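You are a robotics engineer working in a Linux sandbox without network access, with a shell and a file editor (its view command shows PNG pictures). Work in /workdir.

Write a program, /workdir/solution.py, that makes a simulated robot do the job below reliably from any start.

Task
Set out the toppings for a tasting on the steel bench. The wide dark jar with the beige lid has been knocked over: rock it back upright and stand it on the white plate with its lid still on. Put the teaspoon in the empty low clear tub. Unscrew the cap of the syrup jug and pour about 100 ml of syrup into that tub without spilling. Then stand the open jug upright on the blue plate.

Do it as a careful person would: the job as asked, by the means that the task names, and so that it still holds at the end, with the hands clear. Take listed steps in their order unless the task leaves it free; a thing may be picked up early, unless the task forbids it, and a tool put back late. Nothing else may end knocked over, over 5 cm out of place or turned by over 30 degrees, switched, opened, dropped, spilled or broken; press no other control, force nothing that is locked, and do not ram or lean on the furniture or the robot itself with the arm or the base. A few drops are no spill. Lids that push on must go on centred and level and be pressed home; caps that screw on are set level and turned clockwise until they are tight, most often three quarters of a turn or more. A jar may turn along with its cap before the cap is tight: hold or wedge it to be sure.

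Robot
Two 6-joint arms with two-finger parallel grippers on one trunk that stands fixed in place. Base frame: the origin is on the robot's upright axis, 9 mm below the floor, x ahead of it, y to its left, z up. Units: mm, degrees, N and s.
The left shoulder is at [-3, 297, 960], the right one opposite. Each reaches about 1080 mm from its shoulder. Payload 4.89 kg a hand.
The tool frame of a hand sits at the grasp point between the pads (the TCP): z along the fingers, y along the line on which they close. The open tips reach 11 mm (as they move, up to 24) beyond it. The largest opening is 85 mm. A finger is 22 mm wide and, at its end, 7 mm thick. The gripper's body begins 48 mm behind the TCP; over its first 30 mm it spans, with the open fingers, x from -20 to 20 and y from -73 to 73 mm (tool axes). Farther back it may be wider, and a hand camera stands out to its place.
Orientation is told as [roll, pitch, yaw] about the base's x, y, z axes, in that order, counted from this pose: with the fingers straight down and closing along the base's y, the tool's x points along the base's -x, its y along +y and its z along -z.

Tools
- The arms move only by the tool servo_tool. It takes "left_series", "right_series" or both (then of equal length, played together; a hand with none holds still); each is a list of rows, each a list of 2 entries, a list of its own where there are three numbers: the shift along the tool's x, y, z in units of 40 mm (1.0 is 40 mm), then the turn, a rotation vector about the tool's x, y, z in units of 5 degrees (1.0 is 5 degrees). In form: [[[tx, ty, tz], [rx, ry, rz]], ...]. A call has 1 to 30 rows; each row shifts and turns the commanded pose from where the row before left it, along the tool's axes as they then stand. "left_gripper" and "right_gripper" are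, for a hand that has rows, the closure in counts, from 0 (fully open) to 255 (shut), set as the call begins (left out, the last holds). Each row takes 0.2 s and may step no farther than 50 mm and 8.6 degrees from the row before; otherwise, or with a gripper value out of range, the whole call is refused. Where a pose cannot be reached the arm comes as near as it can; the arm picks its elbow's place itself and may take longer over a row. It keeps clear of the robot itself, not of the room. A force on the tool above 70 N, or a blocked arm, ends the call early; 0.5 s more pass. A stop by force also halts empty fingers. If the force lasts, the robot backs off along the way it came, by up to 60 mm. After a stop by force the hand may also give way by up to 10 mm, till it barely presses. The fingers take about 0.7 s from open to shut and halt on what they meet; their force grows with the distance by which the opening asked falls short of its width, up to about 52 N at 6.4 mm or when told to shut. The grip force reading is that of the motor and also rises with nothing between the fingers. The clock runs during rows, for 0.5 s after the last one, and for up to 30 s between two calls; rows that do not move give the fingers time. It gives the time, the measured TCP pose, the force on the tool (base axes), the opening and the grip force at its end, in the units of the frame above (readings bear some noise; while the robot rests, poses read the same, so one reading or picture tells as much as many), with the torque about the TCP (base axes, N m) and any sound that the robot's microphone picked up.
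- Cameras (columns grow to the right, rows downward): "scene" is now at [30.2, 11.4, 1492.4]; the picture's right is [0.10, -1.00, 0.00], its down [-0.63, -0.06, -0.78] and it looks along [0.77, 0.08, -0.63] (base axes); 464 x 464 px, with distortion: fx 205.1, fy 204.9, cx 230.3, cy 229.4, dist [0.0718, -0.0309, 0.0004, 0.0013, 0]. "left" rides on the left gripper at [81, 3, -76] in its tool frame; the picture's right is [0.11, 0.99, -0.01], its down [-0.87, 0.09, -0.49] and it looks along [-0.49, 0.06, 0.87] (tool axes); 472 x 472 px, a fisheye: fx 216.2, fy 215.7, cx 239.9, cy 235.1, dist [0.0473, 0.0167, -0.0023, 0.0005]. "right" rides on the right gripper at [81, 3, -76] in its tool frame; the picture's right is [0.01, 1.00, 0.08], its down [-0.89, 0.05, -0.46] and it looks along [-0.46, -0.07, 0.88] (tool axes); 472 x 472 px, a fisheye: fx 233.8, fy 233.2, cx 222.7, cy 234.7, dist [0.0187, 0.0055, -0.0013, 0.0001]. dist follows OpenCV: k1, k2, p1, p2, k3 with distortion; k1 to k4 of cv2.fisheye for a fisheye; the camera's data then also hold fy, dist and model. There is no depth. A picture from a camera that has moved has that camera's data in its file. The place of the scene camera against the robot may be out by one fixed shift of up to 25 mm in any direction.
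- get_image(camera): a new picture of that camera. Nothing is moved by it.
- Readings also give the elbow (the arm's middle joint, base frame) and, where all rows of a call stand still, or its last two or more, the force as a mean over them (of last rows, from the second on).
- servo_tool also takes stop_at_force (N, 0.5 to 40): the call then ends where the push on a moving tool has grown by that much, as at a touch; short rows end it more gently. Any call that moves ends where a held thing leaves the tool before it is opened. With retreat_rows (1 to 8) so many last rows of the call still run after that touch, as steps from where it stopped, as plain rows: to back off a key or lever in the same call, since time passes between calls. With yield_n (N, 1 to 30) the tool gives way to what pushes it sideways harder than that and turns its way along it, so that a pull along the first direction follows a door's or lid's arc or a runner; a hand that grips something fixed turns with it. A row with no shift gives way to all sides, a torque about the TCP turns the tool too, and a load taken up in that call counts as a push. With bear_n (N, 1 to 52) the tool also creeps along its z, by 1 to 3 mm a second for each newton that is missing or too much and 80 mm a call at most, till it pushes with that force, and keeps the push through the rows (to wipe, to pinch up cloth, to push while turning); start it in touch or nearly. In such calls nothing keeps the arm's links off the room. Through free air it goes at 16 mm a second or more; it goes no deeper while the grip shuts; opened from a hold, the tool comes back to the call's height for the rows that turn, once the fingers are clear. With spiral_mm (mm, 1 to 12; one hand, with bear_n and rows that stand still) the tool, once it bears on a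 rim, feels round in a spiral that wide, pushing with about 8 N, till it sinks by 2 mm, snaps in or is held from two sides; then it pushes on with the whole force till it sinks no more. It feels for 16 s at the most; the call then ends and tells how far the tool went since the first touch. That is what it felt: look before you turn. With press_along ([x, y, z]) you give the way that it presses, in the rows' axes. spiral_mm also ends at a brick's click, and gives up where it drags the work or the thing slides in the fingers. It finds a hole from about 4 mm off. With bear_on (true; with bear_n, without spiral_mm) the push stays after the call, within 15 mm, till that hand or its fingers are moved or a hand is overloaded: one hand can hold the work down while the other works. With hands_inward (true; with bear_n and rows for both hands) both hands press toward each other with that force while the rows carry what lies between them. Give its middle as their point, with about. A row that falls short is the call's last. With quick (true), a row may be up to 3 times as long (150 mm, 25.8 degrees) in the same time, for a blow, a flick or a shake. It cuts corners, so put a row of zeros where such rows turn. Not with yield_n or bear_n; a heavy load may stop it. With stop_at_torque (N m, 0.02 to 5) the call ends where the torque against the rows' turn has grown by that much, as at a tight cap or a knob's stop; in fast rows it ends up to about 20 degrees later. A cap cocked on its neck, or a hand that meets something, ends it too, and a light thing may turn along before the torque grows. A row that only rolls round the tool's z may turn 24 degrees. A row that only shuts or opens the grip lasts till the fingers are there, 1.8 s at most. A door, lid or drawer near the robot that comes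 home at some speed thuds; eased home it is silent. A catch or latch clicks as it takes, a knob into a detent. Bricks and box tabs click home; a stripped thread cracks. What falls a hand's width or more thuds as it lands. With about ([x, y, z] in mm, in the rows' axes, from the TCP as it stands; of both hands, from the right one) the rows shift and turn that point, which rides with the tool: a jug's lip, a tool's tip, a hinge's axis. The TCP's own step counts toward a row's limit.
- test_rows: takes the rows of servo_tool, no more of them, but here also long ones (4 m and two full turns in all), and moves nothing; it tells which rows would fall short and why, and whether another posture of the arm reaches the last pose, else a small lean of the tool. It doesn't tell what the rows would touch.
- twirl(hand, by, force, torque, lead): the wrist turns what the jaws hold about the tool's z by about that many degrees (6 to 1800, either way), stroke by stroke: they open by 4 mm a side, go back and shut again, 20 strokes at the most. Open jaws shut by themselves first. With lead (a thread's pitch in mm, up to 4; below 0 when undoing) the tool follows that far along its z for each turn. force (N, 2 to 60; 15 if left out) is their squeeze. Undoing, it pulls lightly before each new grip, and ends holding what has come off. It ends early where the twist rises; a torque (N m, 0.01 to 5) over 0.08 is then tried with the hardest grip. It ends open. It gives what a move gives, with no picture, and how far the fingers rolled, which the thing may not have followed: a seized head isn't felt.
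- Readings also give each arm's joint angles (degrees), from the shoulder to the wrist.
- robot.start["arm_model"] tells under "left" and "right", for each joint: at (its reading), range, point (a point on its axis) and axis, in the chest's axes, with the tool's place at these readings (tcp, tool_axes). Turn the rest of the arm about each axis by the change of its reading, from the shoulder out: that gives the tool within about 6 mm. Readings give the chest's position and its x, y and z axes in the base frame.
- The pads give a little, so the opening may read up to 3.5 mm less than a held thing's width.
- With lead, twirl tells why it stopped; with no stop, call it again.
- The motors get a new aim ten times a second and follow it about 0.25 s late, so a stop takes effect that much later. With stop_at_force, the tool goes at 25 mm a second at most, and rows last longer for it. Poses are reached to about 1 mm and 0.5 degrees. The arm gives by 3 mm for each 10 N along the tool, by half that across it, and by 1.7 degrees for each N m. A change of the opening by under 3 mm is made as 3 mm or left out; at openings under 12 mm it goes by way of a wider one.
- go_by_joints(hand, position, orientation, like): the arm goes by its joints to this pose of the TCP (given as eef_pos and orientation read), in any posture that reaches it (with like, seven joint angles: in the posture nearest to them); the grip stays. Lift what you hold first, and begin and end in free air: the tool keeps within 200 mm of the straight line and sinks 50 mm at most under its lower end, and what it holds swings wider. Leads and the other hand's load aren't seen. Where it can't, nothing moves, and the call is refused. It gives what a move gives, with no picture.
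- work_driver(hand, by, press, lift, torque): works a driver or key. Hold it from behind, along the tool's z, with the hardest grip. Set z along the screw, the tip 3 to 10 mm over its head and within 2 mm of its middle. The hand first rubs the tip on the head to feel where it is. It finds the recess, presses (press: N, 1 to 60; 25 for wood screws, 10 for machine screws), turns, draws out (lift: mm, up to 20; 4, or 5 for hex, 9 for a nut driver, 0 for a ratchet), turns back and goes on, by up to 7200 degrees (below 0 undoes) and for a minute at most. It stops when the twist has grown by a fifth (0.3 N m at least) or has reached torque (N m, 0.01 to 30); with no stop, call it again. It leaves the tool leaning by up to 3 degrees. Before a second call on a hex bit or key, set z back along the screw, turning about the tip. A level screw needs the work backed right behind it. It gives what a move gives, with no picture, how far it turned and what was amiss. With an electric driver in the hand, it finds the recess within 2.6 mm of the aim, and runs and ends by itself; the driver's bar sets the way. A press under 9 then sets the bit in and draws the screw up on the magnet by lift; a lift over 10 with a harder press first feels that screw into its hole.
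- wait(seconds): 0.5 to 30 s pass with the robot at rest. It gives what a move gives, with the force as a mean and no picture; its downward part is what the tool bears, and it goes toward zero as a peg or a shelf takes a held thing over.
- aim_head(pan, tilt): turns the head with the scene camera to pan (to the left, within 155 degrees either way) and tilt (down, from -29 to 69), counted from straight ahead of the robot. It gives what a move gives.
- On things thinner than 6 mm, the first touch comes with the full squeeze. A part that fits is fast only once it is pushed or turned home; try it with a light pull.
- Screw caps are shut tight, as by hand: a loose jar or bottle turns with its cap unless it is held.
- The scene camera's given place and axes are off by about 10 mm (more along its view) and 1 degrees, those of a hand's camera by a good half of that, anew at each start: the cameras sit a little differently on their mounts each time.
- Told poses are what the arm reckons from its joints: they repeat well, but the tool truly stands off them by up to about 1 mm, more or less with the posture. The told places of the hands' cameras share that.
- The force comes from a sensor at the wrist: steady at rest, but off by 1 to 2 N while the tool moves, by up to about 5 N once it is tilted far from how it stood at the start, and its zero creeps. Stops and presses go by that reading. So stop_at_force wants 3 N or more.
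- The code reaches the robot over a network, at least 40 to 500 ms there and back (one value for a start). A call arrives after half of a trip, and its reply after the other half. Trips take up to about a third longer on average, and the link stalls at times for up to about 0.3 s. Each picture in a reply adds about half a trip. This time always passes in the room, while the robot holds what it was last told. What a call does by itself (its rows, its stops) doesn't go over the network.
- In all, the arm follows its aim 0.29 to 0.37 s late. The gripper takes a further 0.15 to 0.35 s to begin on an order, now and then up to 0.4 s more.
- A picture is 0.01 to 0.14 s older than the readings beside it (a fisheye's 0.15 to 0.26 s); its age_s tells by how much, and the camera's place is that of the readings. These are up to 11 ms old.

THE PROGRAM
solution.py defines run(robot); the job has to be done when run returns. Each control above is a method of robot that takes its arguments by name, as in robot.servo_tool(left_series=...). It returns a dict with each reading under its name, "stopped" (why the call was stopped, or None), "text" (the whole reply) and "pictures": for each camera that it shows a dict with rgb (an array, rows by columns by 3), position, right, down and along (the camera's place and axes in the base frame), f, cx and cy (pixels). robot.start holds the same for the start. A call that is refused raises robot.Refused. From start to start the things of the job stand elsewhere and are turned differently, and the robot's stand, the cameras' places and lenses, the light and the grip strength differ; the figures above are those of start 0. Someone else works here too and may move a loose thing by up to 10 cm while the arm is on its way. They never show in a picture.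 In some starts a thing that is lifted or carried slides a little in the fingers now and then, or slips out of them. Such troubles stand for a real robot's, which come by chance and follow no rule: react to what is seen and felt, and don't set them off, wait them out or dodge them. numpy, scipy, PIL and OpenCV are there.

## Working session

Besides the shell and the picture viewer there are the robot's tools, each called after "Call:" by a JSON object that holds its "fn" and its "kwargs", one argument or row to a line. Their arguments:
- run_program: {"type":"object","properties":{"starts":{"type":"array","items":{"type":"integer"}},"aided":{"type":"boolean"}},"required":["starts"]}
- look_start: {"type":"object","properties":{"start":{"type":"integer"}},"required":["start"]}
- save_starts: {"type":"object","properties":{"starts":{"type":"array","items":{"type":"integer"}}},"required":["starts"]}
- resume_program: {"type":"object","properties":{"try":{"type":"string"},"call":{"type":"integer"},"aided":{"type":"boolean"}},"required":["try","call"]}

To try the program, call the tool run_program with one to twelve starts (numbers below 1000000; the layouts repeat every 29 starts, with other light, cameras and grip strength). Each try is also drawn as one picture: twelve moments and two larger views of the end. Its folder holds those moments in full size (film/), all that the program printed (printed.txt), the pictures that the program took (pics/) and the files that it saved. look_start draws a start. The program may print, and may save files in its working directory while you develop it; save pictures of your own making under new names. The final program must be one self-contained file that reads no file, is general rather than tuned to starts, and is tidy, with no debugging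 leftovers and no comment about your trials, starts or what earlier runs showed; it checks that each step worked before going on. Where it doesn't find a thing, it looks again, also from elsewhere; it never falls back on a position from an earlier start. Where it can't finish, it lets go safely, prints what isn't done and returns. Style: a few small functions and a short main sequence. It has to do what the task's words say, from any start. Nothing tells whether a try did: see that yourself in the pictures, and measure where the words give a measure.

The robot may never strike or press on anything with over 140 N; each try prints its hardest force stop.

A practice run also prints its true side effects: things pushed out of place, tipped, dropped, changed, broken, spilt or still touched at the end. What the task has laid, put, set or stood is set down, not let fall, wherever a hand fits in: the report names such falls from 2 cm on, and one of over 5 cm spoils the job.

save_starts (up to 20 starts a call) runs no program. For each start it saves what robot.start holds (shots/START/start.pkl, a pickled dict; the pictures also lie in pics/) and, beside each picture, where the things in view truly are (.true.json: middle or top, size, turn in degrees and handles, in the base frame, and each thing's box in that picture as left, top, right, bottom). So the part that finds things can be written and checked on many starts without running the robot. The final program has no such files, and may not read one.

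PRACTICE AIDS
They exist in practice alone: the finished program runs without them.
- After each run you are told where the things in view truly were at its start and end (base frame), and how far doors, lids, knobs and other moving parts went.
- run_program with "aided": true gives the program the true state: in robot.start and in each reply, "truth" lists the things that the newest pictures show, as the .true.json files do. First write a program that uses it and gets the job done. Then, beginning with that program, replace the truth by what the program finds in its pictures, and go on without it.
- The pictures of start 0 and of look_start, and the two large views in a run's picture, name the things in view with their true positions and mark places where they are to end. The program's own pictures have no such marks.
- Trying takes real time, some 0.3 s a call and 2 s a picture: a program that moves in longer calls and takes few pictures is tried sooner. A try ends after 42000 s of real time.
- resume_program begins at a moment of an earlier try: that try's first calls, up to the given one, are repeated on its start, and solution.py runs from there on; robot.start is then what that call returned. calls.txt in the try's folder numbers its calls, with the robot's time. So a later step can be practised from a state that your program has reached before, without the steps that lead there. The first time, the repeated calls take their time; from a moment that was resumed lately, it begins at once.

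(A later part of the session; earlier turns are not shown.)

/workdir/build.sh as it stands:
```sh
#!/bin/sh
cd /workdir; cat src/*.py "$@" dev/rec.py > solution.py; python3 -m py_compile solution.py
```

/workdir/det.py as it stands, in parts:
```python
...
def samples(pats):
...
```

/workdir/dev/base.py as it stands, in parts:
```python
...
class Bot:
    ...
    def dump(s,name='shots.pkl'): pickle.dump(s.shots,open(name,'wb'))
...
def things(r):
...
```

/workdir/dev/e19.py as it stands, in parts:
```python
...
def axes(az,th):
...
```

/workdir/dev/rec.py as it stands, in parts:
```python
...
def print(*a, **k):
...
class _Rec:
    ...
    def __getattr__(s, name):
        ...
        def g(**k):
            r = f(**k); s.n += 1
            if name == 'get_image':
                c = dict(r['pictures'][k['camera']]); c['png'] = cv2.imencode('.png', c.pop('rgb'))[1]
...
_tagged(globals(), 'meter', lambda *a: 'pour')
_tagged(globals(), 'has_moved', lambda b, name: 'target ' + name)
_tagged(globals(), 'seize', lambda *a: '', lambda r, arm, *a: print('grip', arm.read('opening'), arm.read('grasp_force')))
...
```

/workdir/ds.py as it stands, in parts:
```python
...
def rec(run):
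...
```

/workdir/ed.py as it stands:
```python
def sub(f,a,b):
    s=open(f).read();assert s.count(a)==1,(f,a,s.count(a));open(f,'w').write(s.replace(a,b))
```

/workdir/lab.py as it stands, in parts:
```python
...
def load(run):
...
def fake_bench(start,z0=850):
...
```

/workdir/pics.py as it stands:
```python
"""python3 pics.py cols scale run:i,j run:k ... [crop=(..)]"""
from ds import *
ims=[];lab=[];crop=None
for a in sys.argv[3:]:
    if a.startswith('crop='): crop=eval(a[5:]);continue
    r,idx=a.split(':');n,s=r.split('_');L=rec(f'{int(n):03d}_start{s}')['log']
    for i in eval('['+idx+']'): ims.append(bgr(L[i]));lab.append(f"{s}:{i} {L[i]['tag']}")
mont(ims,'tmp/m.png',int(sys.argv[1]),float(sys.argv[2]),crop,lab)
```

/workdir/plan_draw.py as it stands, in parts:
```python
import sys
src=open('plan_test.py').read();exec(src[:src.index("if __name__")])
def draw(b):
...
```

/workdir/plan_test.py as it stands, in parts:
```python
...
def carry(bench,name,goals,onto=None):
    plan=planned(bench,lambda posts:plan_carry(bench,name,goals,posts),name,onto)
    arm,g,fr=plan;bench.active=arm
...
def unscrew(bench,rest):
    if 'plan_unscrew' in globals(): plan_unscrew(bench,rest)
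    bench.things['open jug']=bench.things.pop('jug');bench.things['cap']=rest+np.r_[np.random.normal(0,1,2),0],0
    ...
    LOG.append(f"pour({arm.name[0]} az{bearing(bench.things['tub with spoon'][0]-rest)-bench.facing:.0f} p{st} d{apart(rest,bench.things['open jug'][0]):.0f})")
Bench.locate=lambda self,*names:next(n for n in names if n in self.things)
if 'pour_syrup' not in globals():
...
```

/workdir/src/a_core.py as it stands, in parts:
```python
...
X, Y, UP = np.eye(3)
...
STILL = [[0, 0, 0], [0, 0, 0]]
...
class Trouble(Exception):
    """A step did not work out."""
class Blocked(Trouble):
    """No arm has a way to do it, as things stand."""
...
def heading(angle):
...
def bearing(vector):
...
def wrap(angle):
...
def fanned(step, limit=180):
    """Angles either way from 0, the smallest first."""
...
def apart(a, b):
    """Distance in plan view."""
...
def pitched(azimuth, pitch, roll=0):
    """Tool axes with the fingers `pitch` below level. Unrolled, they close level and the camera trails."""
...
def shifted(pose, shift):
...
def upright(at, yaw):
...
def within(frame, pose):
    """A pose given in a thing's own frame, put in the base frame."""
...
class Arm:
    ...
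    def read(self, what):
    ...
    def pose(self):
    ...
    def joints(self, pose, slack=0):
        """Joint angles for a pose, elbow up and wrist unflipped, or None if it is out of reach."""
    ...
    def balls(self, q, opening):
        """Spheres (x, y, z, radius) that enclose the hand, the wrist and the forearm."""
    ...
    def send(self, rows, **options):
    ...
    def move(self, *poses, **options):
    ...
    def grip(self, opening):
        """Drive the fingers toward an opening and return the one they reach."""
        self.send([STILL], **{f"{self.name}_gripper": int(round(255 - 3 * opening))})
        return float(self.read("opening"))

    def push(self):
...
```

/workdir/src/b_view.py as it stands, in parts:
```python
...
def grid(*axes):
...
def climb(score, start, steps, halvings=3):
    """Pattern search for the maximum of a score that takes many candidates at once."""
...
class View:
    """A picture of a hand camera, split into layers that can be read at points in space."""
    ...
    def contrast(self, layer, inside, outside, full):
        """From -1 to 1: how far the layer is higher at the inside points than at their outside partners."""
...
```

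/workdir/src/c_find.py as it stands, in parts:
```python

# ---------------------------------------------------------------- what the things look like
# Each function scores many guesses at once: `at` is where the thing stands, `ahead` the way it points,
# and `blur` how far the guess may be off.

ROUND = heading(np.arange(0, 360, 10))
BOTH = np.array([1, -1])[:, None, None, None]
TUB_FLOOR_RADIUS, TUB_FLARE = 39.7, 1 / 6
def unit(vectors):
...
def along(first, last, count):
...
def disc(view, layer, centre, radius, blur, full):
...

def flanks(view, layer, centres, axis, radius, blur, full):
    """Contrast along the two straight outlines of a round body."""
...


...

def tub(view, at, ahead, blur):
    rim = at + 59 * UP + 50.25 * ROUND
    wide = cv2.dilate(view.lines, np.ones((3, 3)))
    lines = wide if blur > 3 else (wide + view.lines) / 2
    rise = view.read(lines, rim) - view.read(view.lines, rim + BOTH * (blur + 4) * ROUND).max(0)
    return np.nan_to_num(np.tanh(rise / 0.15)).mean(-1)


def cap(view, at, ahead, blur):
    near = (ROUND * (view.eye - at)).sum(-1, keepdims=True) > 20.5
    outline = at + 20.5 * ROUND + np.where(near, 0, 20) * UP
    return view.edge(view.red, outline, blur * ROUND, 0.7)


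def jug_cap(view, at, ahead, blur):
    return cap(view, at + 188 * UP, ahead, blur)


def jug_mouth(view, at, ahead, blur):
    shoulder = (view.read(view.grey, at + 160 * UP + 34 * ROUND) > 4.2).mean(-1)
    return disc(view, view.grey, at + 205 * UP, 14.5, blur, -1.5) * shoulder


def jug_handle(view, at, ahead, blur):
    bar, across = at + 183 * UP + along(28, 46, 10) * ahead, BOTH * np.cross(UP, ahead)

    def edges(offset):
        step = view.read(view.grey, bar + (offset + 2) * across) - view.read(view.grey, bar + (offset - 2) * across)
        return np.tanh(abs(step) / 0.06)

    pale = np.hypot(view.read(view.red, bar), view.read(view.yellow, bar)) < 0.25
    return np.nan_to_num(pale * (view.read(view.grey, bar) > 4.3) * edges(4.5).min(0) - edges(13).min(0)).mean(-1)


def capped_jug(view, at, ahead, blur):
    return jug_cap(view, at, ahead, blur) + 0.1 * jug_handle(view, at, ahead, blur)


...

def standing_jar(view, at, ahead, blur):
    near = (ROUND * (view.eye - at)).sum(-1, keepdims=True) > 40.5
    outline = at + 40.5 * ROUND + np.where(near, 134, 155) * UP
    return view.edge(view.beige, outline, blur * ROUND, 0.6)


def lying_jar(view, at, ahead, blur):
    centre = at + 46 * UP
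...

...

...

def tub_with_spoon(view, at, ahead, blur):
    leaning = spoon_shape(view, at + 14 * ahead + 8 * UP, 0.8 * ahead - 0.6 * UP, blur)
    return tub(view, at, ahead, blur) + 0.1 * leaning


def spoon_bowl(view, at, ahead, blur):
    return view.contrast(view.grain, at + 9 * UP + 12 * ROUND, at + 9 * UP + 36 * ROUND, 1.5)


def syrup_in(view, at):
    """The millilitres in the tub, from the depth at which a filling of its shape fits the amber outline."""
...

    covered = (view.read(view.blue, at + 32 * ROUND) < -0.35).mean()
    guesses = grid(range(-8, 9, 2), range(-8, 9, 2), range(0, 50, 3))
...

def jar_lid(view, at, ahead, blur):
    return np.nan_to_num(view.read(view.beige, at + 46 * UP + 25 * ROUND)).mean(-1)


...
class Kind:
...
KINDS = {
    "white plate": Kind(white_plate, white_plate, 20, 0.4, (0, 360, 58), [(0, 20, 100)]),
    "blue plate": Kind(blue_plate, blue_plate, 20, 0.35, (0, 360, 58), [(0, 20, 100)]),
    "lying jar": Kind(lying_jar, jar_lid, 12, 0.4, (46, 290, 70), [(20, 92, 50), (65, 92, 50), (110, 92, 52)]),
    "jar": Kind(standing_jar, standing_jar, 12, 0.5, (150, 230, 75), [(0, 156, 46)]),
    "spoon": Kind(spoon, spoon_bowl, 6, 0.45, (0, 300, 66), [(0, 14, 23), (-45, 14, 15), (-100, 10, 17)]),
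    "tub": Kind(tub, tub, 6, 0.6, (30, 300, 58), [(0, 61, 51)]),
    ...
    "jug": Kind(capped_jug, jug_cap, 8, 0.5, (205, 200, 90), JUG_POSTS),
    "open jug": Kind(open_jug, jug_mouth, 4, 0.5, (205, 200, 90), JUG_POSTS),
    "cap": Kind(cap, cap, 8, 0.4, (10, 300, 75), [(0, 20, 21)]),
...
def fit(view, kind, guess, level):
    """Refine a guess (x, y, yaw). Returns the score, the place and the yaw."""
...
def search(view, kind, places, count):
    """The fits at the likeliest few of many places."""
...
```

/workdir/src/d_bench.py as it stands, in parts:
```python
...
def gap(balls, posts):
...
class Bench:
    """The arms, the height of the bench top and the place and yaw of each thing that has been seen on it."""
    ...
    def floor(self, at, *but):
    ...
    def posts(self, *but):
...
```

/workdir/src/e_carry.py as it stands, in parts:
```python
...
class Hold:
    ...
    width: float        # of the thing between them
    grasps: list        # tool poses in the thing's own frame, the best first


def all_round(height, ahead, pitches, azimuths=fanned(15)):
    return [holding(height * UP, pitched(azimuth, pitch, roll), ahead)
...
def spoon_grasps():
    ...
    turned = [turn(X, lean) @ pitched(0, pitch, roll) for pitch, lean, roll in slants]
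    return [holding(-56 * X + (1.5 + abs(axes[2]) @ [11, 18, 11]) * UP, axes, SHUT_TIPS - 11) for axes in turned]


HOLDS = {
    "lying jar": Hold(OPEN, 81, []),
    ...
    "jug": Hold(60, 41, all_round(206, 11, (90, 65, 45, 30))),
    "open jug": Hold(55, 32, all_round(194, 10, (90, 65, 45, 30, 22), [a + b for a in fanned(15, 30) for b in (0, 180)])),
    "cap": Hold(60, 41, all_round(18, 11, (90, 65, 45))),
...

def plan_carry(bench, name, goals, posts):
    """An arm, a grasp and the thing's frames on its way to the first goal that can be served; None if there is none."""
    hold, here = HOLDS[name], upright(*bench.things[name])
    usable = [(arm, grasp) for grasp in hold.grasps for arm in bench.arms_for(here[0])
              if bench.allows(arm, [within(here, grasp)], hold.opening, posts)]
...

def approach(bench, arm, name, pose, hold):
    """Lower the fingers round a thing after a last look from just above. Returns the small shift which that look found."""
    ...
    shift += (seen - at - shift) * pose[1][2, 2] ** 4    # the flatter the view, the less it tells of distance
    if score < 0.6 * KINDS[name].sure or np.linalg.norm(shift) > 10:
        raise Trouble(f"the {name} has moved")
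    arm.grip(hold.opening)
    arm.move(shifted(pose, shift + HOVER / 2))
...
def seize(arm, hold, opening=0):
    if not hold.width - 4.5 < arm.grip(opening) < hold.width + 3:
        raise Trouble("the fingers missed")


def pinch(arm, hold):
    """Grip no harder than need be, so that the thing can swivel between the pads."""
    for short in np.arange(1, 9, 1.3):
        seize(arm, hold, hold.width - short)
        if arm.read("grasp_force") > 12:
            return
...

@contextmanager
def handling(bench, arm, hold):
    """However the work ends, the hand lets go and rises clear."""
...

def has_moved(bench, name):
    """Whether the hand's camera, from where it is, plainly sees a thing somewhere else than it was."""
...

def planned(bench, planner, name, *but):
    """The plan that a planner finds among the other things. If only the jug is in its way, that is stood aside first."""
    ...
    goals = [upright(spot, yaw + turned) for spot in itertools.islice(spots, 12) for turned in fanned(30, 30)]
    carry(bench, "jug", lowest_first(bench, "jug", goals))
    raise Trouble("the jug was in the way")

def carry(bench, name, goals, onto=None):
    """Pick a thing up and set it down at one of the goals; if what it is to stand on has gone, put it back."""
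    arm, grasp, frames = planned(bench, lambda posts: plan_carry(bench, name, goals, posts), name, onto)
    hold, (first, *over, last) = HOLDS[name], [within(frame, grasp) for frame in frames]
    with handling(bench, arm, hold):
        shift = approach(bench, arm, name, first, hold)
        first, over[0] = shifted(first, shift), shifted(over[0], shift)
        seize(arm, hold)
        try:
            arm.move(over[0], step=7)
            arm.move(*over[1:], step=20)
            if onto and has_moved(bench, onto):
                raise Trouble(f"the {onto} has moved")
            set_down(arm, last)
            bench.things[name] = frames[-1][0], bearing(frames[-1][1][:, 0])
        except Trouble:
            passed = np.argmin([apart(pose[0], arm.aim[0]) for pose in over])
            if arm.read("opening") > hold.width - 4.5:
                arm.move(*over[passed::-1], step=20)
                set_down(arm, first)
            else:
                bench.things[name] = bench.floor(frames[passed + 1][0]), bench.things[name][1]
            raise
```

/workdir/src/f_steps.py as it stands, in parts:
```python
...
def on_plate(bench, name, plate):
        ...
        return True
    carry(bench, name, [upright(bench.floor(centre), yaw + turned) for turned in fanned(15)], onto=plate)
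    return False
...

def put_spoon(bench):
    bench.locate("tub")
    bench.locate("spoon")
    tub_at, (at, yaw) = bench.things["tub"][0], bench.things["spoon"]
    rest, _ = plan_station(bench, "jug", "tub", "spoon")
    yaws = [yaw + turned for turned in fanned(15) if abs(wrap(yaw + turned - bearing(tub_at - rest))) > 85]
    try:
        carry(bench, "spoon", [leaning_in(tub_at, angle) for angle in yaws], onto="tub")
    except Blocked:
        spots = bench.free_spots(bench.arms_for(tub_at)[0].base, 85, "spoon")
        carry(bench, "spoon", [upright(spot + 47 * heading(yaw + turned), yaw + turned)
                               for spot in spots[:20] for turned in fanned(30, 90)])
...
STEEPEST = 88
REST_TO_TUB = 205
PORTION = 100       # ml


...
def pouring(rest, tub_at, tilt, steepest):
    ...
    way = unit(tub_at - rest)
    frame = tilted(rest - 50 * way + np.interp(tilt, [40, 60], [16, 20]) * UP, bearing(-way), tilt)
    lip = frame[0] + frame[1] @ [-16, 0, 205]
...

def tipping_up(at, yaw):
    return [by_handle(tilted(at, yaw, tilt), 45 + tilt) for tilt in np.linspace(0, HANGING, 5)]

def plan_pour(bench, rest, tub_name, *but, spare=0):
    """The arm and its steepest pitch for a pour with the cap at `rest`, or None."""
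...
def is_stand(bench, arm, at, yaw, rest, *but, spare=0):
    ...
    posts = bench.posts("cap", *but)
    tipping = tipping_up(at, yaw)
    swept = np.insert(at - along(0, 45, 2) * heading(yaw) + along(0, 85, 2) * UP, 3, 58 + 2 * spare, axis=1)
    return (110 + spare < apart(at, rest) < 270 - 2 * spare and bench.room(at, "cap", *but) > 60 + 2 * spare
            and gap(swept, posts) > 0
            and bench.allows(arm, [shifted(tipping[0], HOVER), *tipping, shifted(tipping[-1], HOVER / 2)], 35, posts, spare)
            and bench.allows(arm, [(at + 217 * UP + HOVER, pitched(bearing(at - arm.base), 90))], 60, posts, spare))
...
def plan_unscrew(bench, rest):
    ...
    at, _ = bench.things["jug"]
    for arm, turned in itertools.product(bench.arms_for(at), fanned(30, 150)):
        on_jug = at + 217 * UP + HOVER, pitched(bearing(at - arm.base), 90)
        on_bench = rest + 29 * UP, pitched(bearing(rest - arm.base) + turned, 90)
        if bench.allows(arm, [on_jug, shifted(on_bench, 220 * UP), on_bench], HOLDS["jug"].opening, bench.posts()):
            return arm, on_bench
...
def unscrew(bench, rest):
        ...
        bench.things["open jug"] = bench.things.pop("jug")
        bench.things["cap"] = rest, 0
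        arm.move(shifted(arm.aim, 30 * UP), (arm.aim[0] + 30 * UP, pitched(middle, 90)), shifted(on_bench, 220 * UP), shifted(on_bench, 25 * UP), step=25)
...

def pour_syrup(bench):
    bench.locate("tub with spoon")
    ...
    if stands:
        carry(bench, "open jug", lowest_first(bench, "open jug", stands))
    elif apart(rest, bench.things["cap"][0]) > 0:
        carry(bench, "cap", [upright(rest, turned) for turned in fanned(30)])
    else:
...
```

```bash
cd /workdir && python3 - <<'E'
import re
f='src/c_find.py';s=open(f).read()
a=s.index('def jug_mouth');b=s.index('def capped_jug')
s=s[:a]+'''def jug_mouth(view, at, ahead, blur):
    shoulder = (view.read(view.grey, at + 160 * UP + 34 * ROUND) > 4.2).mean(-1)
    return drum(view, view.grey, at, 13.3, (205, 177), blur, -1.5) * shoulder


def jug_handle(view, at, ahead, blur):
    bar, across = at + 180 * UP + along(24, 50, 12) * ahead, BOTH * np.cross(UP, ahead)
    middle, flank, beside = (view.read(view.grey, bar + offset * across) for offset in (0, 4, 7.5))
    ridge = np.tanh((middle - flank) / 0.1).min(0).clip(0) + 0.6 * np.tanh(abs(flank - beside) / 0.1).min(0)
    pale = (np.hypot(view.read(view.red, bar), view.read(view.yellow, bar)) < 0.25) & (middle[0] > 4.2)
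    return np.nan_to_num(pale * ridge).mean(-1)


'''+s[b:]
a=s.index('def cap(');b=s.index('def jug_cap')
s=s[:a]+'''def cap(view, at, ahead, blur):
    return drum(view, view.red, at, 20.5, (0, 20), blur, 0.7)


'''+s[b:]
a=s.index('def standing_jar(');b=s.index('def lying_jar')
s=s[:a]+'''def standing_jar(view, at, ahead, blur):
    return drum(view, view.beige, at, 40.5, (134, 155), blur, 0.6)


'''+s[b:]
s=s.replace('''def flanks(''','''def drum(view, layer, at, radius, heights, blur, full):
    """Contrast round an upright cylinder whose outline runs at one height on the near side, at another behind."""
    near = (ROUND * (view.eye - at)).sum(-1, keepdims=True) > radius
    return disc(view, layer, at + np.where(near, *heights) * UP, radius, blur, full)


def flanks(''')
open(f,'w').write(s)
E
python3 det.py "031_* 033_* 034_*" "jug,open jug,cap"
cat > tmp/s0.py <<'E'
exec(open('det.py').read().split("if __name__")[0])
S=[]
for key,mode,n,v,p,yaw,oth in samples(sys.argv[1]):
    if 'tub' in n and mode=='look': S.append((key,mode,n,{**v.picture},v.pose,v.pose[1].T@(v.eye-v.picture['position']),p,yaw))
pickle.dump(S,open('tmp/tubs.pkl','wb'));print(len(S))
E
python3 tmp/s0.py "031_* 033_* 034_*"; cat > tmp/s1.py <<'E'
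exec(open('lab.py').read())
S=[(key,n,v:=View(pic,pose,le),fit(v,KINDS['tub'],[*p[:2],0],p[2])[1],yaw) for key,mode,n,pic,pose,le,p,yaw in pickle.load(open('tmp/tubs.pkl','rb'))]
def model(z0,z1,w,o,full,kb):
    def f(view,at,ahead):
        stem,across=at-along(5,68,16)*ahead+along(z0,z1,16)*UP,BOTH*np.cross(UP,ahead)
        rise=view.read(view.grain,stem+w*across).mean(0)-view.read(view.grain,stem+o*across).mean(0)
        bowl=view.read(view.grain,at+19*ahead+16*UP+8*ROUND)-view.read(view.grain,at+19*ahead+16*UP+26*ROUND)
        return np.nan_to_num(np.tanh(rise/full)).mean(-1)+kb*np.nan_to_num(np.tanh(bowl/full)).mean(-1)
    return f
A=np.arange(0,360,2.)
for par in[(30,82,2.5,11,1,0),(34,86,2.5,11,1,0),(27,79,2.5,11,1,0),(30,82,2,10,1,1),(30,82,2,10,1,.5),(30,82,2,10,.5,.5)]:
    f=model(*par);R={};E=[]
    for key,n,v,at,yaw in S:
        s=f(v,at,heading(A[:,None]));R.setdefault(n,[]).append(s.max())
        if n!='tub':E.append(abs(wrap(A[s.argmax()]-yaw)))
    print(par,np.percentile(R['tub'],[50,90,100]),np.percentile(R['tub with spoon'],[0,10,50]),np.percentile(E,[50,90,100]))
E
python3 tmp/s1.py
```

```text
cap           hover  n=  2 true med 0.61 min 0.60/0.62@34_0:111  false 0.14/0.04@34_21:140  err 1.3/0.6@34_21:140
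cap           look   n= 16 true med 0.64 min 0.62/0.62@34_0:148  false 0.20/0.19@34_21:138  err 5.0/4.9@34_0:96
jug           hover  n= 14 true med 0.67 min 0.41/0.44@33_13:29  false 0.40/0.28@34_9:28  err 3.0/1.8@34_0:44  yaw 71/11@33_2:35
jug           look   n= 48 true med 0.74 min 0.68/0.68@34_9:30  false 0.36/0.33@31_60:6  other 0.56/0.55@33_9:13  err 3.1/3.1@34_0:5  yaw 5/5@34_9:30
open jug      hover  n= 13 true med 0.99 min 0.00/0.38@34_0:106  false 0.48/0.44@34_0:106  err 140.0/1.7@34_0:106  yaw 2/2@34_0:123
open jug      look   n= 31 true med 0.97 min 0.81/0.89@33_2:40  false 0.51/0.50@34_21:139  other 0.91/0.91@34_21:143  err 3.6/3.5@34_0:49  yaw 3/2@33_2:40
74
(30, 82, 2.5, 11, 1, 0) [0.11 0.16 0.18] [0.31 0.44 0.77] [  2. 116. 136.]
(34, 86, 2.5, 11, 1, 0) [0.11 0.18 0.19] [0.34 0.45 0.75] [  1. 128. 152.]
(27, 79, 2.5, 11, 1, 0) [0.12 0.14 0.16] [0.31 0.4  0.7 ] [  2. 118. 136.]
(30, 82, 2, 10, 1, 1) [0.29 0.74 0.85] [0.88 1.14 1.36] [  2.  10. 134.]
(30, 82, 2, 10, 1, 0.5) [0.19 0.44 0.5 ] [0.53 0.77 1.06] [  2.  10. 134.]
(30, 82, 2, 10, 0.5, 0.5) [0.26 0.61 0.67] [0.64 0.97 1.25] [  2.  10. 134.]
```

```bash
cd /workdir && grep -n "approach open jug" runs/034_start0/log.txt | cut -c1-80 | head -8; python3 pics.py 4 1.2 34_0:106,49,130,114 "crop=(90,0,390,330)"
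```

```text
83:[294 t553 p54] approach open jug right pitch 45
168:[475 t760 p105] approach open jug right pitch 90
184:[528 t849 p115] approach open jug right pitch 45
195:[572 t927 p122] approach open jug right pitch 45
206:[616 t1004 p129] approach open jug right pitch 45
217:[660 t1078 p136] approach open jug right pitch 45
228:[704 t1152 p143] approach open jug right pitch 45
239:[748 t1225 p150] approach open jug right pitch 45
```

View /workdir/tmp/m.png

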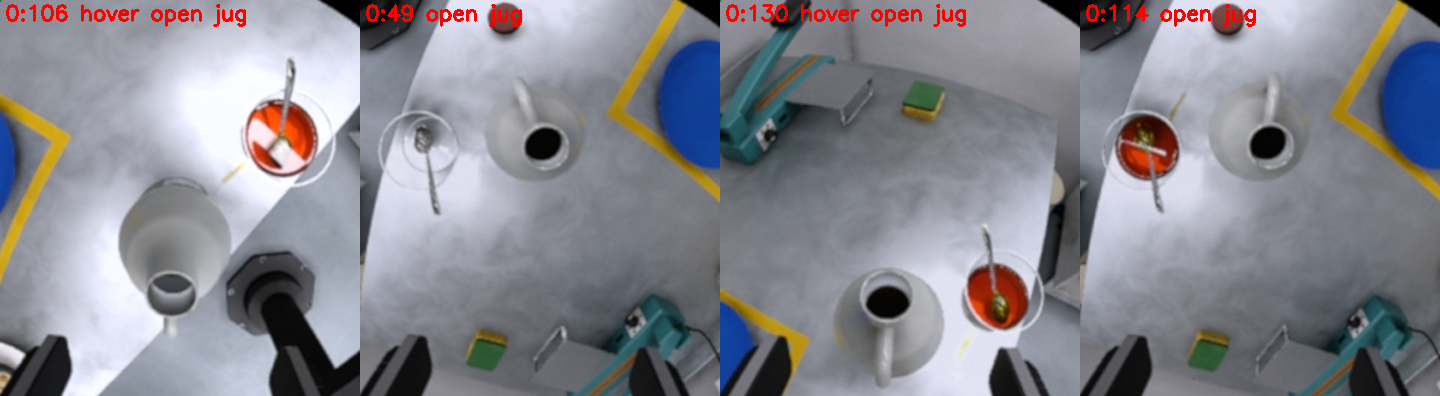

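```bash
cd /workdir && cat >> lab.py <<'E'
def state(run,step):
    import re
    d=pickle.load(open(f'runs/{run}/rec.pkl','rb'))
    n=int(re.findall(r'\[(\d+) t\d+ p-?\d+\] ===== '+step,open(f'runs/{run}/log.txt').read())[0])
    b=fake_bench(d['start']);b.__dict__.update(pickle.loads(d['states'][n])[0]);return b
E
cat > tmp/p1.py <<'E'
exec(open('lab.py').read())
b=state('034_start9','open_syrup');b.things['jug']=np.array([729,63,b.level]),75
rest,st=plan_station(b,'jug','tub with spoon');print(rest,st,b.room(rest))
at=b.things['jug'][0]
for arm in b.arms:
  for t in(0,90):
    for p in[(at+287*UP,pitched(bearing(at-arm.base),90)),(rest+249*UP,pitched(bearing(rest-arm.base)+t,90)),(rest+29*UP,pitched(bearing(rest-arm.base)+t,90))]:
        q=arm.joints(p);print(arm.name,t,q,None if q is None else [round(gap(x[None],b.posts())) for x in arm.balls(q,60)])
E
python3 tmp/p1.py
```

```text
[737.68 -69.9  840.9 ] None 84.18431719376622
right 0 None None
right 0 [ 17.2   37.82  46.89  84.71  90.   -10.12] [71, 78, 95, 135, 145, 162, 132, 183, 237, 173, 369, 375, 326, 259]
right 0 [ 17.2   43.36  70.27 113.63  90.   -10.12] [39, 30, 16, 105, 103, 93, 42, 48, 62, 85, 246, 209, 139, 108]
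right 90 None None
right 90 [  17.2    37.82   46.89   84.71   90.   -100.12] [119, 128, 145, 92, 100, 116, 132, 183, 237, 194, 369, 375, 326, 259]
right 90 [  17.2    43.36   70.27  113.63   90.   -100.12] [89, 89, 83, 61, 57, 48, 42, 48, 62, 84, 246, 209, 139, 108]
left 0 [ 17.91  37.99  40.99  78.98  90.   -10.18] [55, 82, 115, 55, 82, 115, 130, 192, 254, 148, 361, 320, 285, 263]
left 0 [26.64 59.19  7.64 66.83 90.   -9.22] [78, 84, 101, 131, 140, 157, 132, 183, 237, 125, 230, 213, 216, 232]
left 0 [ 26.64  54.34  49.81 104.15  90.    -9.22] [46, 38, 26, 101, 102, 91, 42, 48, 62, 22, 179, 87, -2, 50]
left 90 [ 17.91  37.99  40.99  78.98  90.   -10.18] [55, 82, 115, 55, 82, 115, 130, 192, 254, 148, 361, 320, 285, 263]
left 90 [26.64 59.19  7.64 66.83 90.   80.78] [83, 90, 106, 127, 136, 153, 132, 183, 237, 188, 230, 213, 216, 232]
left 90 [ 26.64  54.34  49.81 104.15  90.    80.78] [52, 45, 34, 97, 97, 95, 42, 48, 62, 81, 179, 87, -2, 50]
```

```bash
cd /workdir && cat >> ed.py <<'E'
def between(f,a,b,new):
    """replace from marker a up to (not including) marker b (None: the end)"""
    s=open(f).read();assert s.count(a)==1,(f,a,s.count(a));i=s.index(a);j=len(s) if b is None else s.index(b,i+1);open(f,'w').write(s[:i]+new+s[j:])
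E
python3 - <<'E'
from ed import *
D='src/c_find.py';C='src/e_carry.py';F='src/f_steps.py'
between(D,'def tub(view','def cap(','''def tub(view, at, ahead, blur):
    return rim(view, at + 59 * UP, 50.25, blur)


''')
sub(D,'def drum(','''def rim(view, centre, radius, blur):
    """How well a thin bright line follows a circle."""
    wide, circle = cv2.dilate(view.lines, np.ones((3, 3))), centre + radius * ROUND
    lines = wide if blur > 3 else (wide + view.lines) / 2
    rise = view.read(lines, circle) - view.read(view.lines, circle + BOTH * (blur + 4) * ROUND).max(0)
    return np.nan_to_num(np.tanh(rise / 0.15)).mean(-1)


def drum(''')
sub(D,'''    return drum(view, view.grey, at, 13.3, (205, 177), blur, -1.5) * shoulder
''','''    dark = drum(view, view.grey, at, 13.3, (205, 177), blur, -1.5)
    return shoulder * np.maximum(dark, 0.8 * rim(view, at + 205 * UP, 15, blur))
''')
between(D,'def tub_with_spoon(','def spoon_bowl','''def tub_with_spoon(view, at, ahead, blur):
    stem, across = at - along(5, 68, 16) * ahead + along(31, 83, 16) * UP, BOTH * np.cross(UP, ahead)
    bowl = at + 19 * ahead + 16 * UP
    leaning = (view.contrast(view.grain, stem + 2.5 * across, stem + 11 * across, 1).mean(0)
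               + 0.3 * view.contrast(view.grain, bowl + 8 * ROUND, bowl + 26 * ROUND, 1))
    return tub(view, at, ahead, blur) + 0.2 * (leaning - 0.45)


''')
between(D,'    covered = (view.read','\n\ndef jar_lid','''    covered = (view.read(view.blue, at + along(20, 34, 4)[:, None] * ROUND) < -0.35).mean()
    if covered < 0.5:
        return 15 * covered
    guesses = grid(range(-8, 9, 2), range(-8, 9, 2), range(0, 50, 3))
    depth = climb(score, guesses[score(guesses).argmax()], [1, 1, 2])[0][2] - 1
    return np.pi * depth * (TUB_FLOOR_RADIUS + TUB_FLARE * (1 + depth / 2)) ** 2 / 1000
''')
sub(D,'Kind(open_jug, jug_mouth, 4, 0.5,','Kind(open_jug, jug_mouth, 4, 0.65,')
sub(D,'Kind(spoon, spoon_bowl, 6, 0.45,','Kind(spoon, spoon_bowl, 6, 0.52,')
sub(C,'[11, 18, 11]','[11, 12, 11]')
between(C,'def plan_carry(','    usable =','''def plan_carry(bench, name, here, goals, posts):
    """An arm, a grasp and the thing's frames on its way to the first goal that can be served; None if there is none."""
    hold = HOLDS[name]
''')
sub(C,'''np.arange(1, 9, 1.3)''','''np.arange(2, 9, 2 / 3)''')
sub(C,'''read("grasp_force") > 12''','''read("grasp_force") > 15''')
sub(C,"if score < 0.6 * KINDS[name].sure or np","if score < 0.5 * KINDS[name].sure or np")
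between(C,'def has_moved(','def planned(','''def check_target(bench, name):
    """Look past what the hand holds at the thing that it is heading for."""
    at, yaw = bench.things[name]
    places = at + grid(range(-120, 121, 6), range(-120, 121, 6), [0])
    score, seen, _ = max(search(bench.picture(), KINDS[name], places, 3), key=lambda entry: entry[0])
    print("DEV target", name, round(score, 2), seen - at)
    if score > 0.4:
        bench.things[name] = seen, yaw
        if apart(seen, at) > 14:
            raise Trouble(f"the {name} has moved")


def holds(arm, hold):
    return hold.width - 4.5 < arm.read("opening") < hold.width + 3


def progress(arm, way):
    return np.argmin([np.linalg.norm(pose[0] - arm.aim[0]) for pose in way])


''')
sub(C,'''    if not hold.width - 4.5 < arm.grip(opening) < hold.width + 3:
''','''    arm.grip(opening)
    if not holds(arm, hold):
''')
sub('src/a_core.py','''        """Drive the fingers toward an opening and return the one they reach."""
        self.send([STILL], **{f"{self.name}_gripper": int(round(255 - 3 * opening))})
        return float(self.read("opening"))
''','''        self.send([STILL], **{f"{self.name}_gripper": int(round(255 - 3 * opening))})
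''')
between(C,'def carry(',None,'''def carry(bench, name, goals, onto=None):
    """Pick a thing up and set it down at one of the goals; if what it is to stand on has gone, put it back."""
    here = upright(*bench.things[name])
    arm, grasp, frames = planned(bench, lambda posts: plan_carry(bench, name, here, goals, posts), name, onto)
    hold, (first, *over, last) = HOLDS[name], [within(frame, grasp) for frame in frames]
    with handling(bench, arm, hold):
        shift = approach(bench, arm, name, first, hold)
        first, over[0] = shifted(first, shift), shifted(over[0], shift)
        seize(arm, hold)
        try:
            arm.move(over[0], step=7)
            arm.move(*over[1:], step=20)
            if onto:
                check_target(bench, onto)
            set_down(arm, last)
            bench.things[name] = frames[-1][0], bearing(frames[-1][1][:, 0])
        except Trouble:
            if holds(arm, hold):
                arm.move(*over[progress(arm, over)::-1], step=20)
                set_down(arm, first)
            else:
                bench.things[name] = bench.floor(frames[progress(arm, over) + 1][0]), bench.things[name][1]
            raise


def bring(bench, name, goals, onto=None):
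    """Carry a thing to one of the goals or, if no arm can do that in one go, to a spot from which one can."""
    try:
        return carry(bench, name, goals, onto)
    except Blocked:
        at, yaw = bench.things[name]
    middle = np.mean([ahead for ahead, _, _ in KINDS[name].posts])
    for spot, turned in itertools.product(bench.free_spots((at + goals[0][0]) / 2, 85, name)[:80:2], fanned(45, 90)):
        stop = upright(spot - middle * heading(yaw + turned), yaw + turned)
        if (plan_carry(bench, name, upright(at, yaw), [stop], bench.posts(name, "jug"))
                and plan_carry(bench, name, stop, goals, bench.posts(name, onto, "jug") + [0, 0, 5, 5])):
            return carry(bench, name, [stop])
    raise Blocked(f"no arm has a way to move the {name}")
''')
sub(F,'    carry(bench, name, [upright(bench.floor','    bring(bench, name, [upright(bench.floor')
between(F,'def put_spoon(','\n\n# ------','''def put_spoon(bench):
    if bench.locate("tub", "tub with spoon") == "tub with spoon":
        bench.forget("spoon")
        return True
    bench.locate("spoon")
    tub_at, yaw = bench.things["tub"][0], bench.things["spoon"][1]
    rest, _ = plan_station(bench, "jug", "tub", "spoon")
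    yaws = [yaw + turned for turned in fanned(15) if abs(wrap(yaw + turned - bearing(tub_at - rest))) > 85]
    bring(bench, "spoon", [leaning_in(tub_at, angle) for angle in yaws], onto="tub")
    return False
''')
sub(F,'''REST_TO_TUB = 205
PORTION = 100       # ml
''','''REST_TO_TUB = 212
PORTION = 100       # ml
ML_PER_DEGREE = 25
''')
sub(F,'tilted(rest - 50 * way +','tilted(tub_at - 255 * way +')
between(F,'def tipping_up(','def plan_pour','''def lifting(at, yaw, turning=True):
    """Tool poses that tip the jug up by its handle till it hangs, with or without the hand turning along."""
    way = [by_handle(tilted(at, yaw, tilt), 45 + turning * tilt) for tilt in np.linspace(0, HANGING, 5)]
    return [*way, shifted(way[-1], 30 * UP)]


''')
sub(F,"    tipping = tipping_up(at, yaw)\n","    way = lifting(at, yaw)\n")
sub(F,"[shifted(tipping[0], HOVER), *tipping, shifted(tipping[-1], HOVER / 2)]","[shifted(way[0], HOVER), *way]")
between(F,'''    for arm, turned in itertools.product(bench.arms_for(at), fanned(30, 150)):''','        if bench.allows(arm, [on_jug','''    spots = [rest, *bench.free_spots(rest, 75)]
    for spot, arm, turned in itertools.product(spots, bench.arms_for(at), fanned(30, 150)):
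        on_jug = at + 217 * UP + HOVER, pitched(bearing(at - arm.base), 90)
        on_bench = spot + 29 * UP, pitched(bearing(spot - arm.base) + turned, 90)
''')
sub(F,'bench.things["cap"] = rest, 0','bench.things["cap"] = bench.floor(on_bench[0]), 0')
sub(F,'carry(bench, "jug", lowest_first','bring(bench, "jug", lowest_first')
sub(F,'carry(bench, "open jug", lowest','bring(bench, "open jug", lowest')
sub(F,'carry(bench, "cap", [','bring(bench, "cap", [')
between(F,'@contextmanager\ndef retracing','def pour_syrup','''def meter(bench, tilting):
    """Pour in short dips, looking into the tub after each, till it holds the portion."""
    tub_at = bench.things["tub with spoon"][0]
    tilt, seconds, amount = 70, 1, syrup_in(bench.view, tub_at)
    for _ in range(30):
        dip = [tilt - 4, *[tilt] * int(1 + 5 * seconds), tilt - 4, tilt - 8]
        bench.active.move(*map(tilting, dip), step=8, swing=3)
        before, amount = amount, syrup_in(bench.picture(), tub_at)
        flow = (amount - before) / (seconds + 0.3)
        print("DEV pour", round(tilt, 1), round(seconds, 1), round(amount), round(flow, 1), bench.active.read("force"), bench.active.read("wrist_torque"), bench.active.read("opening"))
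        if amount > PORTION - 6:
            return
        tilt += (amount - before) / ML_PER_DEGREE + np.interp(flow, [0, 3, 6, 12], [1.7, 0.7, 0, -1])
        tilt = min(tilt, STEEPEST)
        seconds = np.clip((PORTION - amount) / max(flow, 7) - 0.3, 0.4, 4 if flow > 1 or tilt == STEEPEST else 1)


def pour(bench, arm, steepest):
    def tilting(tilt):
        return pouring(bench.things["cap"][0], bench.things["tub with spoon"][0], tilt, steepest)

    at, yaw = bench.things["open jug"]
    with handling(bench, arm, HANDLE):
        at = at + approach(bench, arm, "open jug", lifting(at, yaw)[0], HANDLE)
        pinch(arm, HANDLE)
        on_cap = [shifted(tilting(HANGING), 14 * UP), *map(tilting, range(HANGING, 65, 6))]
        try:
            arm.move(*lifting(at, yaw), *on_cap, step=10, swing=3)
            check_target(bench, "tub with spoon")
            meter(bench, tilting)
        finally:
            back = [*lifting(at, yaw, turning=False), *on_cap]
            if holds(arm, HANDLE):
                arm.move(*back[progress(arm, back)::-1], step=10, swing=3)


''')
sub('dev/rec.py',"'has_moved'","'check_target'")
sub('dev/rec.py',"r = f(**k); s.n += 1","r = f(**k); s.n += 1\n            assert s.n < 520, 'dev limit'")
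sub('plan_test.py',"plan_carry(bench,name,goals,posts)","plan_carry(bench,name,upright(*bench.things[name]),goals,posts)")
sub('plan_test.py',"Bench.locate=lambda self,*names:next(n for n in names if n in self.things)","""def _locate(b,*names):
    if 'tub' in b.things and 'spoon' in b.things and b.things['spoon'][0][2]>b.level+5: b.things['tub with spoon']=b.things.pop('tub')[0],b.things['spoon'][1]
    return next(n for n in names if n in b.things)
Bench.locate=_locate;Bench.view=property(lambda b:b);syrup_in=lambda b,at:b.poured""")
sub('plan_test.py',"if 'plan_unscrew' in globals(): plan_unscrew(bench,rest)","rest=bench.floor(plan_unscrew(bench,rest)[1][0])")
E
./build.sh && python3 det.py "033_* 034_*" "jug,open jug,tub with spoon" & time python3 plan_test.py "[0]" | sed 's/ d[0-9]*)/)/g; s/open jug/oj/g' | awk '$2<29 || /FAIL/ || /of/' | cut -c3-190; wait
```

```text
jug           hover  n= 14 true med 0.67 min 0.41/0.44@33_13:29  false 0.40/0.28@34_9:28  err 3.0/1.8@34_0:44  yaw 71/11@33_2:35
jug           look   n= 36 true med 0.74 min 0.68/0.68@34_9:30  false 0.33/0.31@33_2:5  other 0.56/0.55@33_9:13  err 3.1/3.1@34_0:5  yaw 5/5@34_9:30
open jug      hover  n= 13 true med 0.99 min 0.00/0.38@34_0:106  false 0.48/0.44@34_0:106  err 140.0/1.7@34_0:106  yaw 2/2@34_0:123
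open jug      look   n= 31 true med 0.97 min 0.81/0.89@33_2:40  false 0.51/0.50@34_21:139  other 0.91/0.91@34_21:143  err 3.6/3.5@34_0:49  yaw 3/2@33_2:40
tub with spoonlook   n= 41 true med 1.05 min 0.92/0.92@33_2:36  false 0.33/0.33@34_0:107  err 5.9/5.8@34_0:126  yaw 10/10@33_13:27
tub with spoontarget n= 11 true med 0.70 min 0.67/0.68@34_0:166  false 0.29/0.29@34_0:124  err 3.1/3.1@34_0:131  yaw 2/1@34_21:145
0 2s rock(l p60) jar>whi(l p90 h34) spoon>tub(r p80 h75) jug>(r p65 h14) unscrew pour(r az-96 p100) oj>blu(l p30 h34) 
1 3s rock(l p60) jar>whi(l p70 h34) spoon>tub(r p75 h75) jug>(r p65 h14) jug>(r p90 h14) unscrew pour(r az-98 p100) oj>blu(l p22 h34) 
2 2s jug>(r p90 h14) rock(l p60) jar>whi(l p70 h34) spoon>tub(r p90 h75) jug>(r p90 h14) unscrew pour(r az-98 p100) oj>blu(r p45 h34) 
3 3s jug>(l p90 h14) rock(l p60) jar>whi(l p90 h34) spoon>tub(r p90 h164) jug>(l p90 h14) unscrew cap>(r p90 h14) pour(l az-101 p100) oj>blu(r p65 h34) 
4 2s rock(l p60) jar>whi(l p90 h34) spoon>tub(r p71 h75) jug>(r p90 h14) unscrew cap>(r p90 h14) pour(r az-90 p100) oj>blu(l p45 h34) 
5 4s jug>(r p65 h14) rock(r p60) jar>whi(l p70 h34) spoon>tub(r p90 h75) jug>(r p65 h14) unscrew pour(r az-77 p100) oj>blu(r p65 h34) 
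6 5s jug>(l p65 h106) rock(l p50) jar>whi(l p70 h34) spoon>tub(r p90 h75) jug>(r p90 h14) unscrew pour(r az-88 p100) oj>blu(r p45 h34) 
8 3s jug>(r p90 h14) rock(l p60) jar>whi(l p90 h34) spoon>tub(r p75 h75) jug>(r p90 h14) unscrew pour(r az-47 p100) oj>blu(r p65 h34) 
9 3s rock(l p60) jar>whi(l p90 h34) spoon>tub(r p90 h75) jug>(r p90 h14) unscrew pour(r az-103 p100) oj>blu(r p45 h34) 
12 2s rock(l p50) jar>whi(l p70 h34) spoon>tub(r p90 h75) jug>(r p90 h14) unscrew pour(r az-77 p100) oj>blu(r p30 h34) 
13 1s rock(r p85) jar>whi(l p50 h34) spoon>tub(r p90 h75) jug>(r p90 h14) unscrew pour(r az-114 p100) oj>blu(r p90 h34) 
14 2s rock(l p60) jar>whi(l p90 h34) spoon>tub(r p75 h75) jug>(r p90 h14) unscrew pour(r az-96 p100) oj>blu(l p45 h34) 
15 3s rock(l p60) jar>whi(l p90 h34) spoon>tub(r p90 h75) jug>(r p90 h14) unscrew pour(r az-94 p100) oj>blu(l p30 h34) 
16 2s rock(r p60) jar>whi(r p90 h34) spoon>tub(r p90 h75) jug>(r p90 h14) unscrew pour(r az134 p100) oj>blu(r p90 h34) 
17 3s jug>(l p90 h14) rock(l p60) jar>whi(l p90 h34) spoon>tub(r p90 h164) jug>(l p90 h14) unscrew pour(l az-101 p100) oj>blu(r p22 h34) 
18 3s jug>(l p90 h14) rock(l p60) jar>whi(l p90 h34) spoon>tub(r p90 h75) jug>(r p90 h14) unscrew pour(r az-77 p100) oj>blu(r p30 h34) 
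19 1s rock(r p85) jar>whi(r p70 h34) spoon>tub(r p90 h75) jug>(r p90 h14) unscrew pour(r az-84 p100) oj>blu(r p90 h34) 
20 1s rock(l p50) jar>whi(l p90 h34) spoon>tub(r p75 h75) jug>(l p90 h14) unscrew pour(r az-72 p100) oj>blu(l p30 h34) 
21 3s rock(l p60) jar>whi(l p90 h34) jug>(r p90 h14) spoon>(r p50 h14) spoon>tub(r p90 h75) jug>(r p90 h14) unscrew pour(r az-78 p100) oj>blu(r p65 h34) 
22 3s rock(l p60) jar>whi(l p90 h34) jug>(r p65 h14) spoon>tub(r p80 h164) jug>(r p65 h14) unscrew pour(r az-52 p100) oj>blu(l p45 h34) 
23 1s rock(l p60) jar>whi(l p70 h34) spoon>tub(r p90 h75) jug>(r p90 h14) unscrew pour(r az86 p100) oj>blu(r p30 h34) 
24 1s jug>(r p90 h106) rock(r p85) jar>whi(r p90 h34) spoon>tub(r p90 h75) jug>(r p90 h34) unscrew pour(r az82 p100) oj>blu(r p90 h34) 
25 12s jug>(l p65 h14) jar>whi(l p70 h34) spoon>tub(r p90 h75) jug>(l p90 h14) unscrew pour(l az-94 p75) oj>blu(r p45 h34) 
of 32
real	1m21.349s
user	2m2.560s
sys	0m1.906s
```

```bash
cd /workdir && cat > tmp/h3.py <<'E'
exec(open('lab.py').read())
for key,mode,n,pic,pose,le,p,yaw in pickle.load(open('tmp/jugs.pkl','rb')):
    if key in('34_0:106','34_0:130','34_21:45','33_13:34','33_2:40'):
        v=View(pic,pose,le)
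        G=p*[1,1,0]+grid(range(-6,7),range(-6,7),np.arange(13,19,.5))
        f=lambda G:v.read(v.lines,np.c_[G[:,:2],0*G[:,0]+p[2]+205][:,None]+G[:,2,None,None]*ROUND).clip(0,.25).mean(-1)
        b=G[f(G).argmax()];at=np.r_[b[:2],p[2]]
        print(key,b-p*[1,1,0],f(G).max(),[round(float(rim(v,at+205*UP,r,1.2)),2) for r in(15,15.5,16,16.5)],(v.read(v.grey,at+160*UP+34*ROUND)>4.2).mean())
E
python3 tmp/h3.py
```

```text
33_13:34 [ 0.   0.  15.5] 0.15213759 [0.43, 0.53, 0.6, 0.59] 1.0
33_2:40 [ 0.  -1.  15.5] 0.13995944 [0.35, 0.42, 0.47, 0.46] 1.0
34_0:106 [-1.   1.  15.5] 0.0828861 [0.11, 0.16, 0.17, 0.16] 1.0
34_0:130 [-2.  4. 13.] 0.13684624 [0.28, 0.12, -0.05, -0.25] 1.0
34_21:45 [-1.   0.  15.5] 0.14980695 [0.49, 0.55, 0.51, 0.44] 1.0/workdir/tmp/h3.py:8: DeprecationWarning: Conversion of an array with ndim > 0 to a scalar is deprecated, and will error in future. Ensure you extract a single element from your array before performing this operation. (Deprecated NumPy 1.25.)
  print(key,b-p*[1,1,0],f(G).max(),[round(float(rim(v,at+205*UP,r,1.2)),2) for r in(15,15.5,16,16.5)],(v.read(v.grey,at+160*UP+34*ROUND)>4.2).mean())
```

```bash
cd /workdir && python3 - <<'E'
from ed import *
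D='src/c_find.py';C='src/e_carry.py';F='src/f_steps.py'
between(D,'def rim(','def drum(','')
sub(D,'''    return rim(view, at + 59 * UP, 50.25, blur)
''','''    rim, wide = at + 59 * UP + 50.25 * ROUND, cv2.dilate(view.lines, np.ones((3, 3)))
    lines = wide if blur > 3 else (wide + view.lines) / 2
    rise = view.read(lines, rim) - view.read(view.lines, rim + BOTH * (blur + 4) * ROUND).max(0)
    return np.nan_to_num(np.tanh(rise / 0.15)).mean(-1)
''')
between(D,'    dark = drum(','\n\ndef jug_handle','''    return shoulder * drum(view, view.grey, at, 13.3, (205, 177), blur, -1.5)
''')
sub(C,'''the best first

''','''the best first
    shows: bool = True  # whether the hand's camera can make the thing out from just above such a grasp

''')
sub(C,'''[a + b for a in fanned(15, 30) for b in (0, 180)])),''','''OFF_HANDLE), shows=False),''')
sub(C,'''HOLDS = {''','''OFF_HANDLE = [turned + side for turned in fanned(15, 30) for side in (0, 180)]
HOLDS = {''')
between(C,'def approach(','    arm.grip(hold.opening)','''def last_look(bench, name):
    """The small shift of a thing from where it was thought to be, as the hand's camera sees it from just above."""
    (at, yaw), axes = bench.things[name], bench.active.aim[1]
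    score, seen, _ = fit(bench.picture(), KINDS[name], [*at[:2], yaw], at[2])
    print("DEV hover", name, round(score, 2), seen - at)
    across = unit(axes[:, 1] * [1, 1, 0])
    shift = across * ((seen - at) @ across)
    shift += (seen - at - shift) * axes[2, 2] ** 4    # the flatter the view, the less it tells of distance
    if score < 0.5 * KINDS[name].sure or np.linalg.norm(shift) > 10:
        raise Trouble(f"the {name} has moved")
    return shift


def approach(bench, arm, name, pose, hold):
    """Lower the fingers round a thing. Returns by how much the pose had to be shifted."""
    bench.go(arm, shifted(pose, HOVER))
    shift = last_look(bench, name) if hold.shows else np.zeros(3)
''')
E
./build.sh
```

```text
(no output)
```

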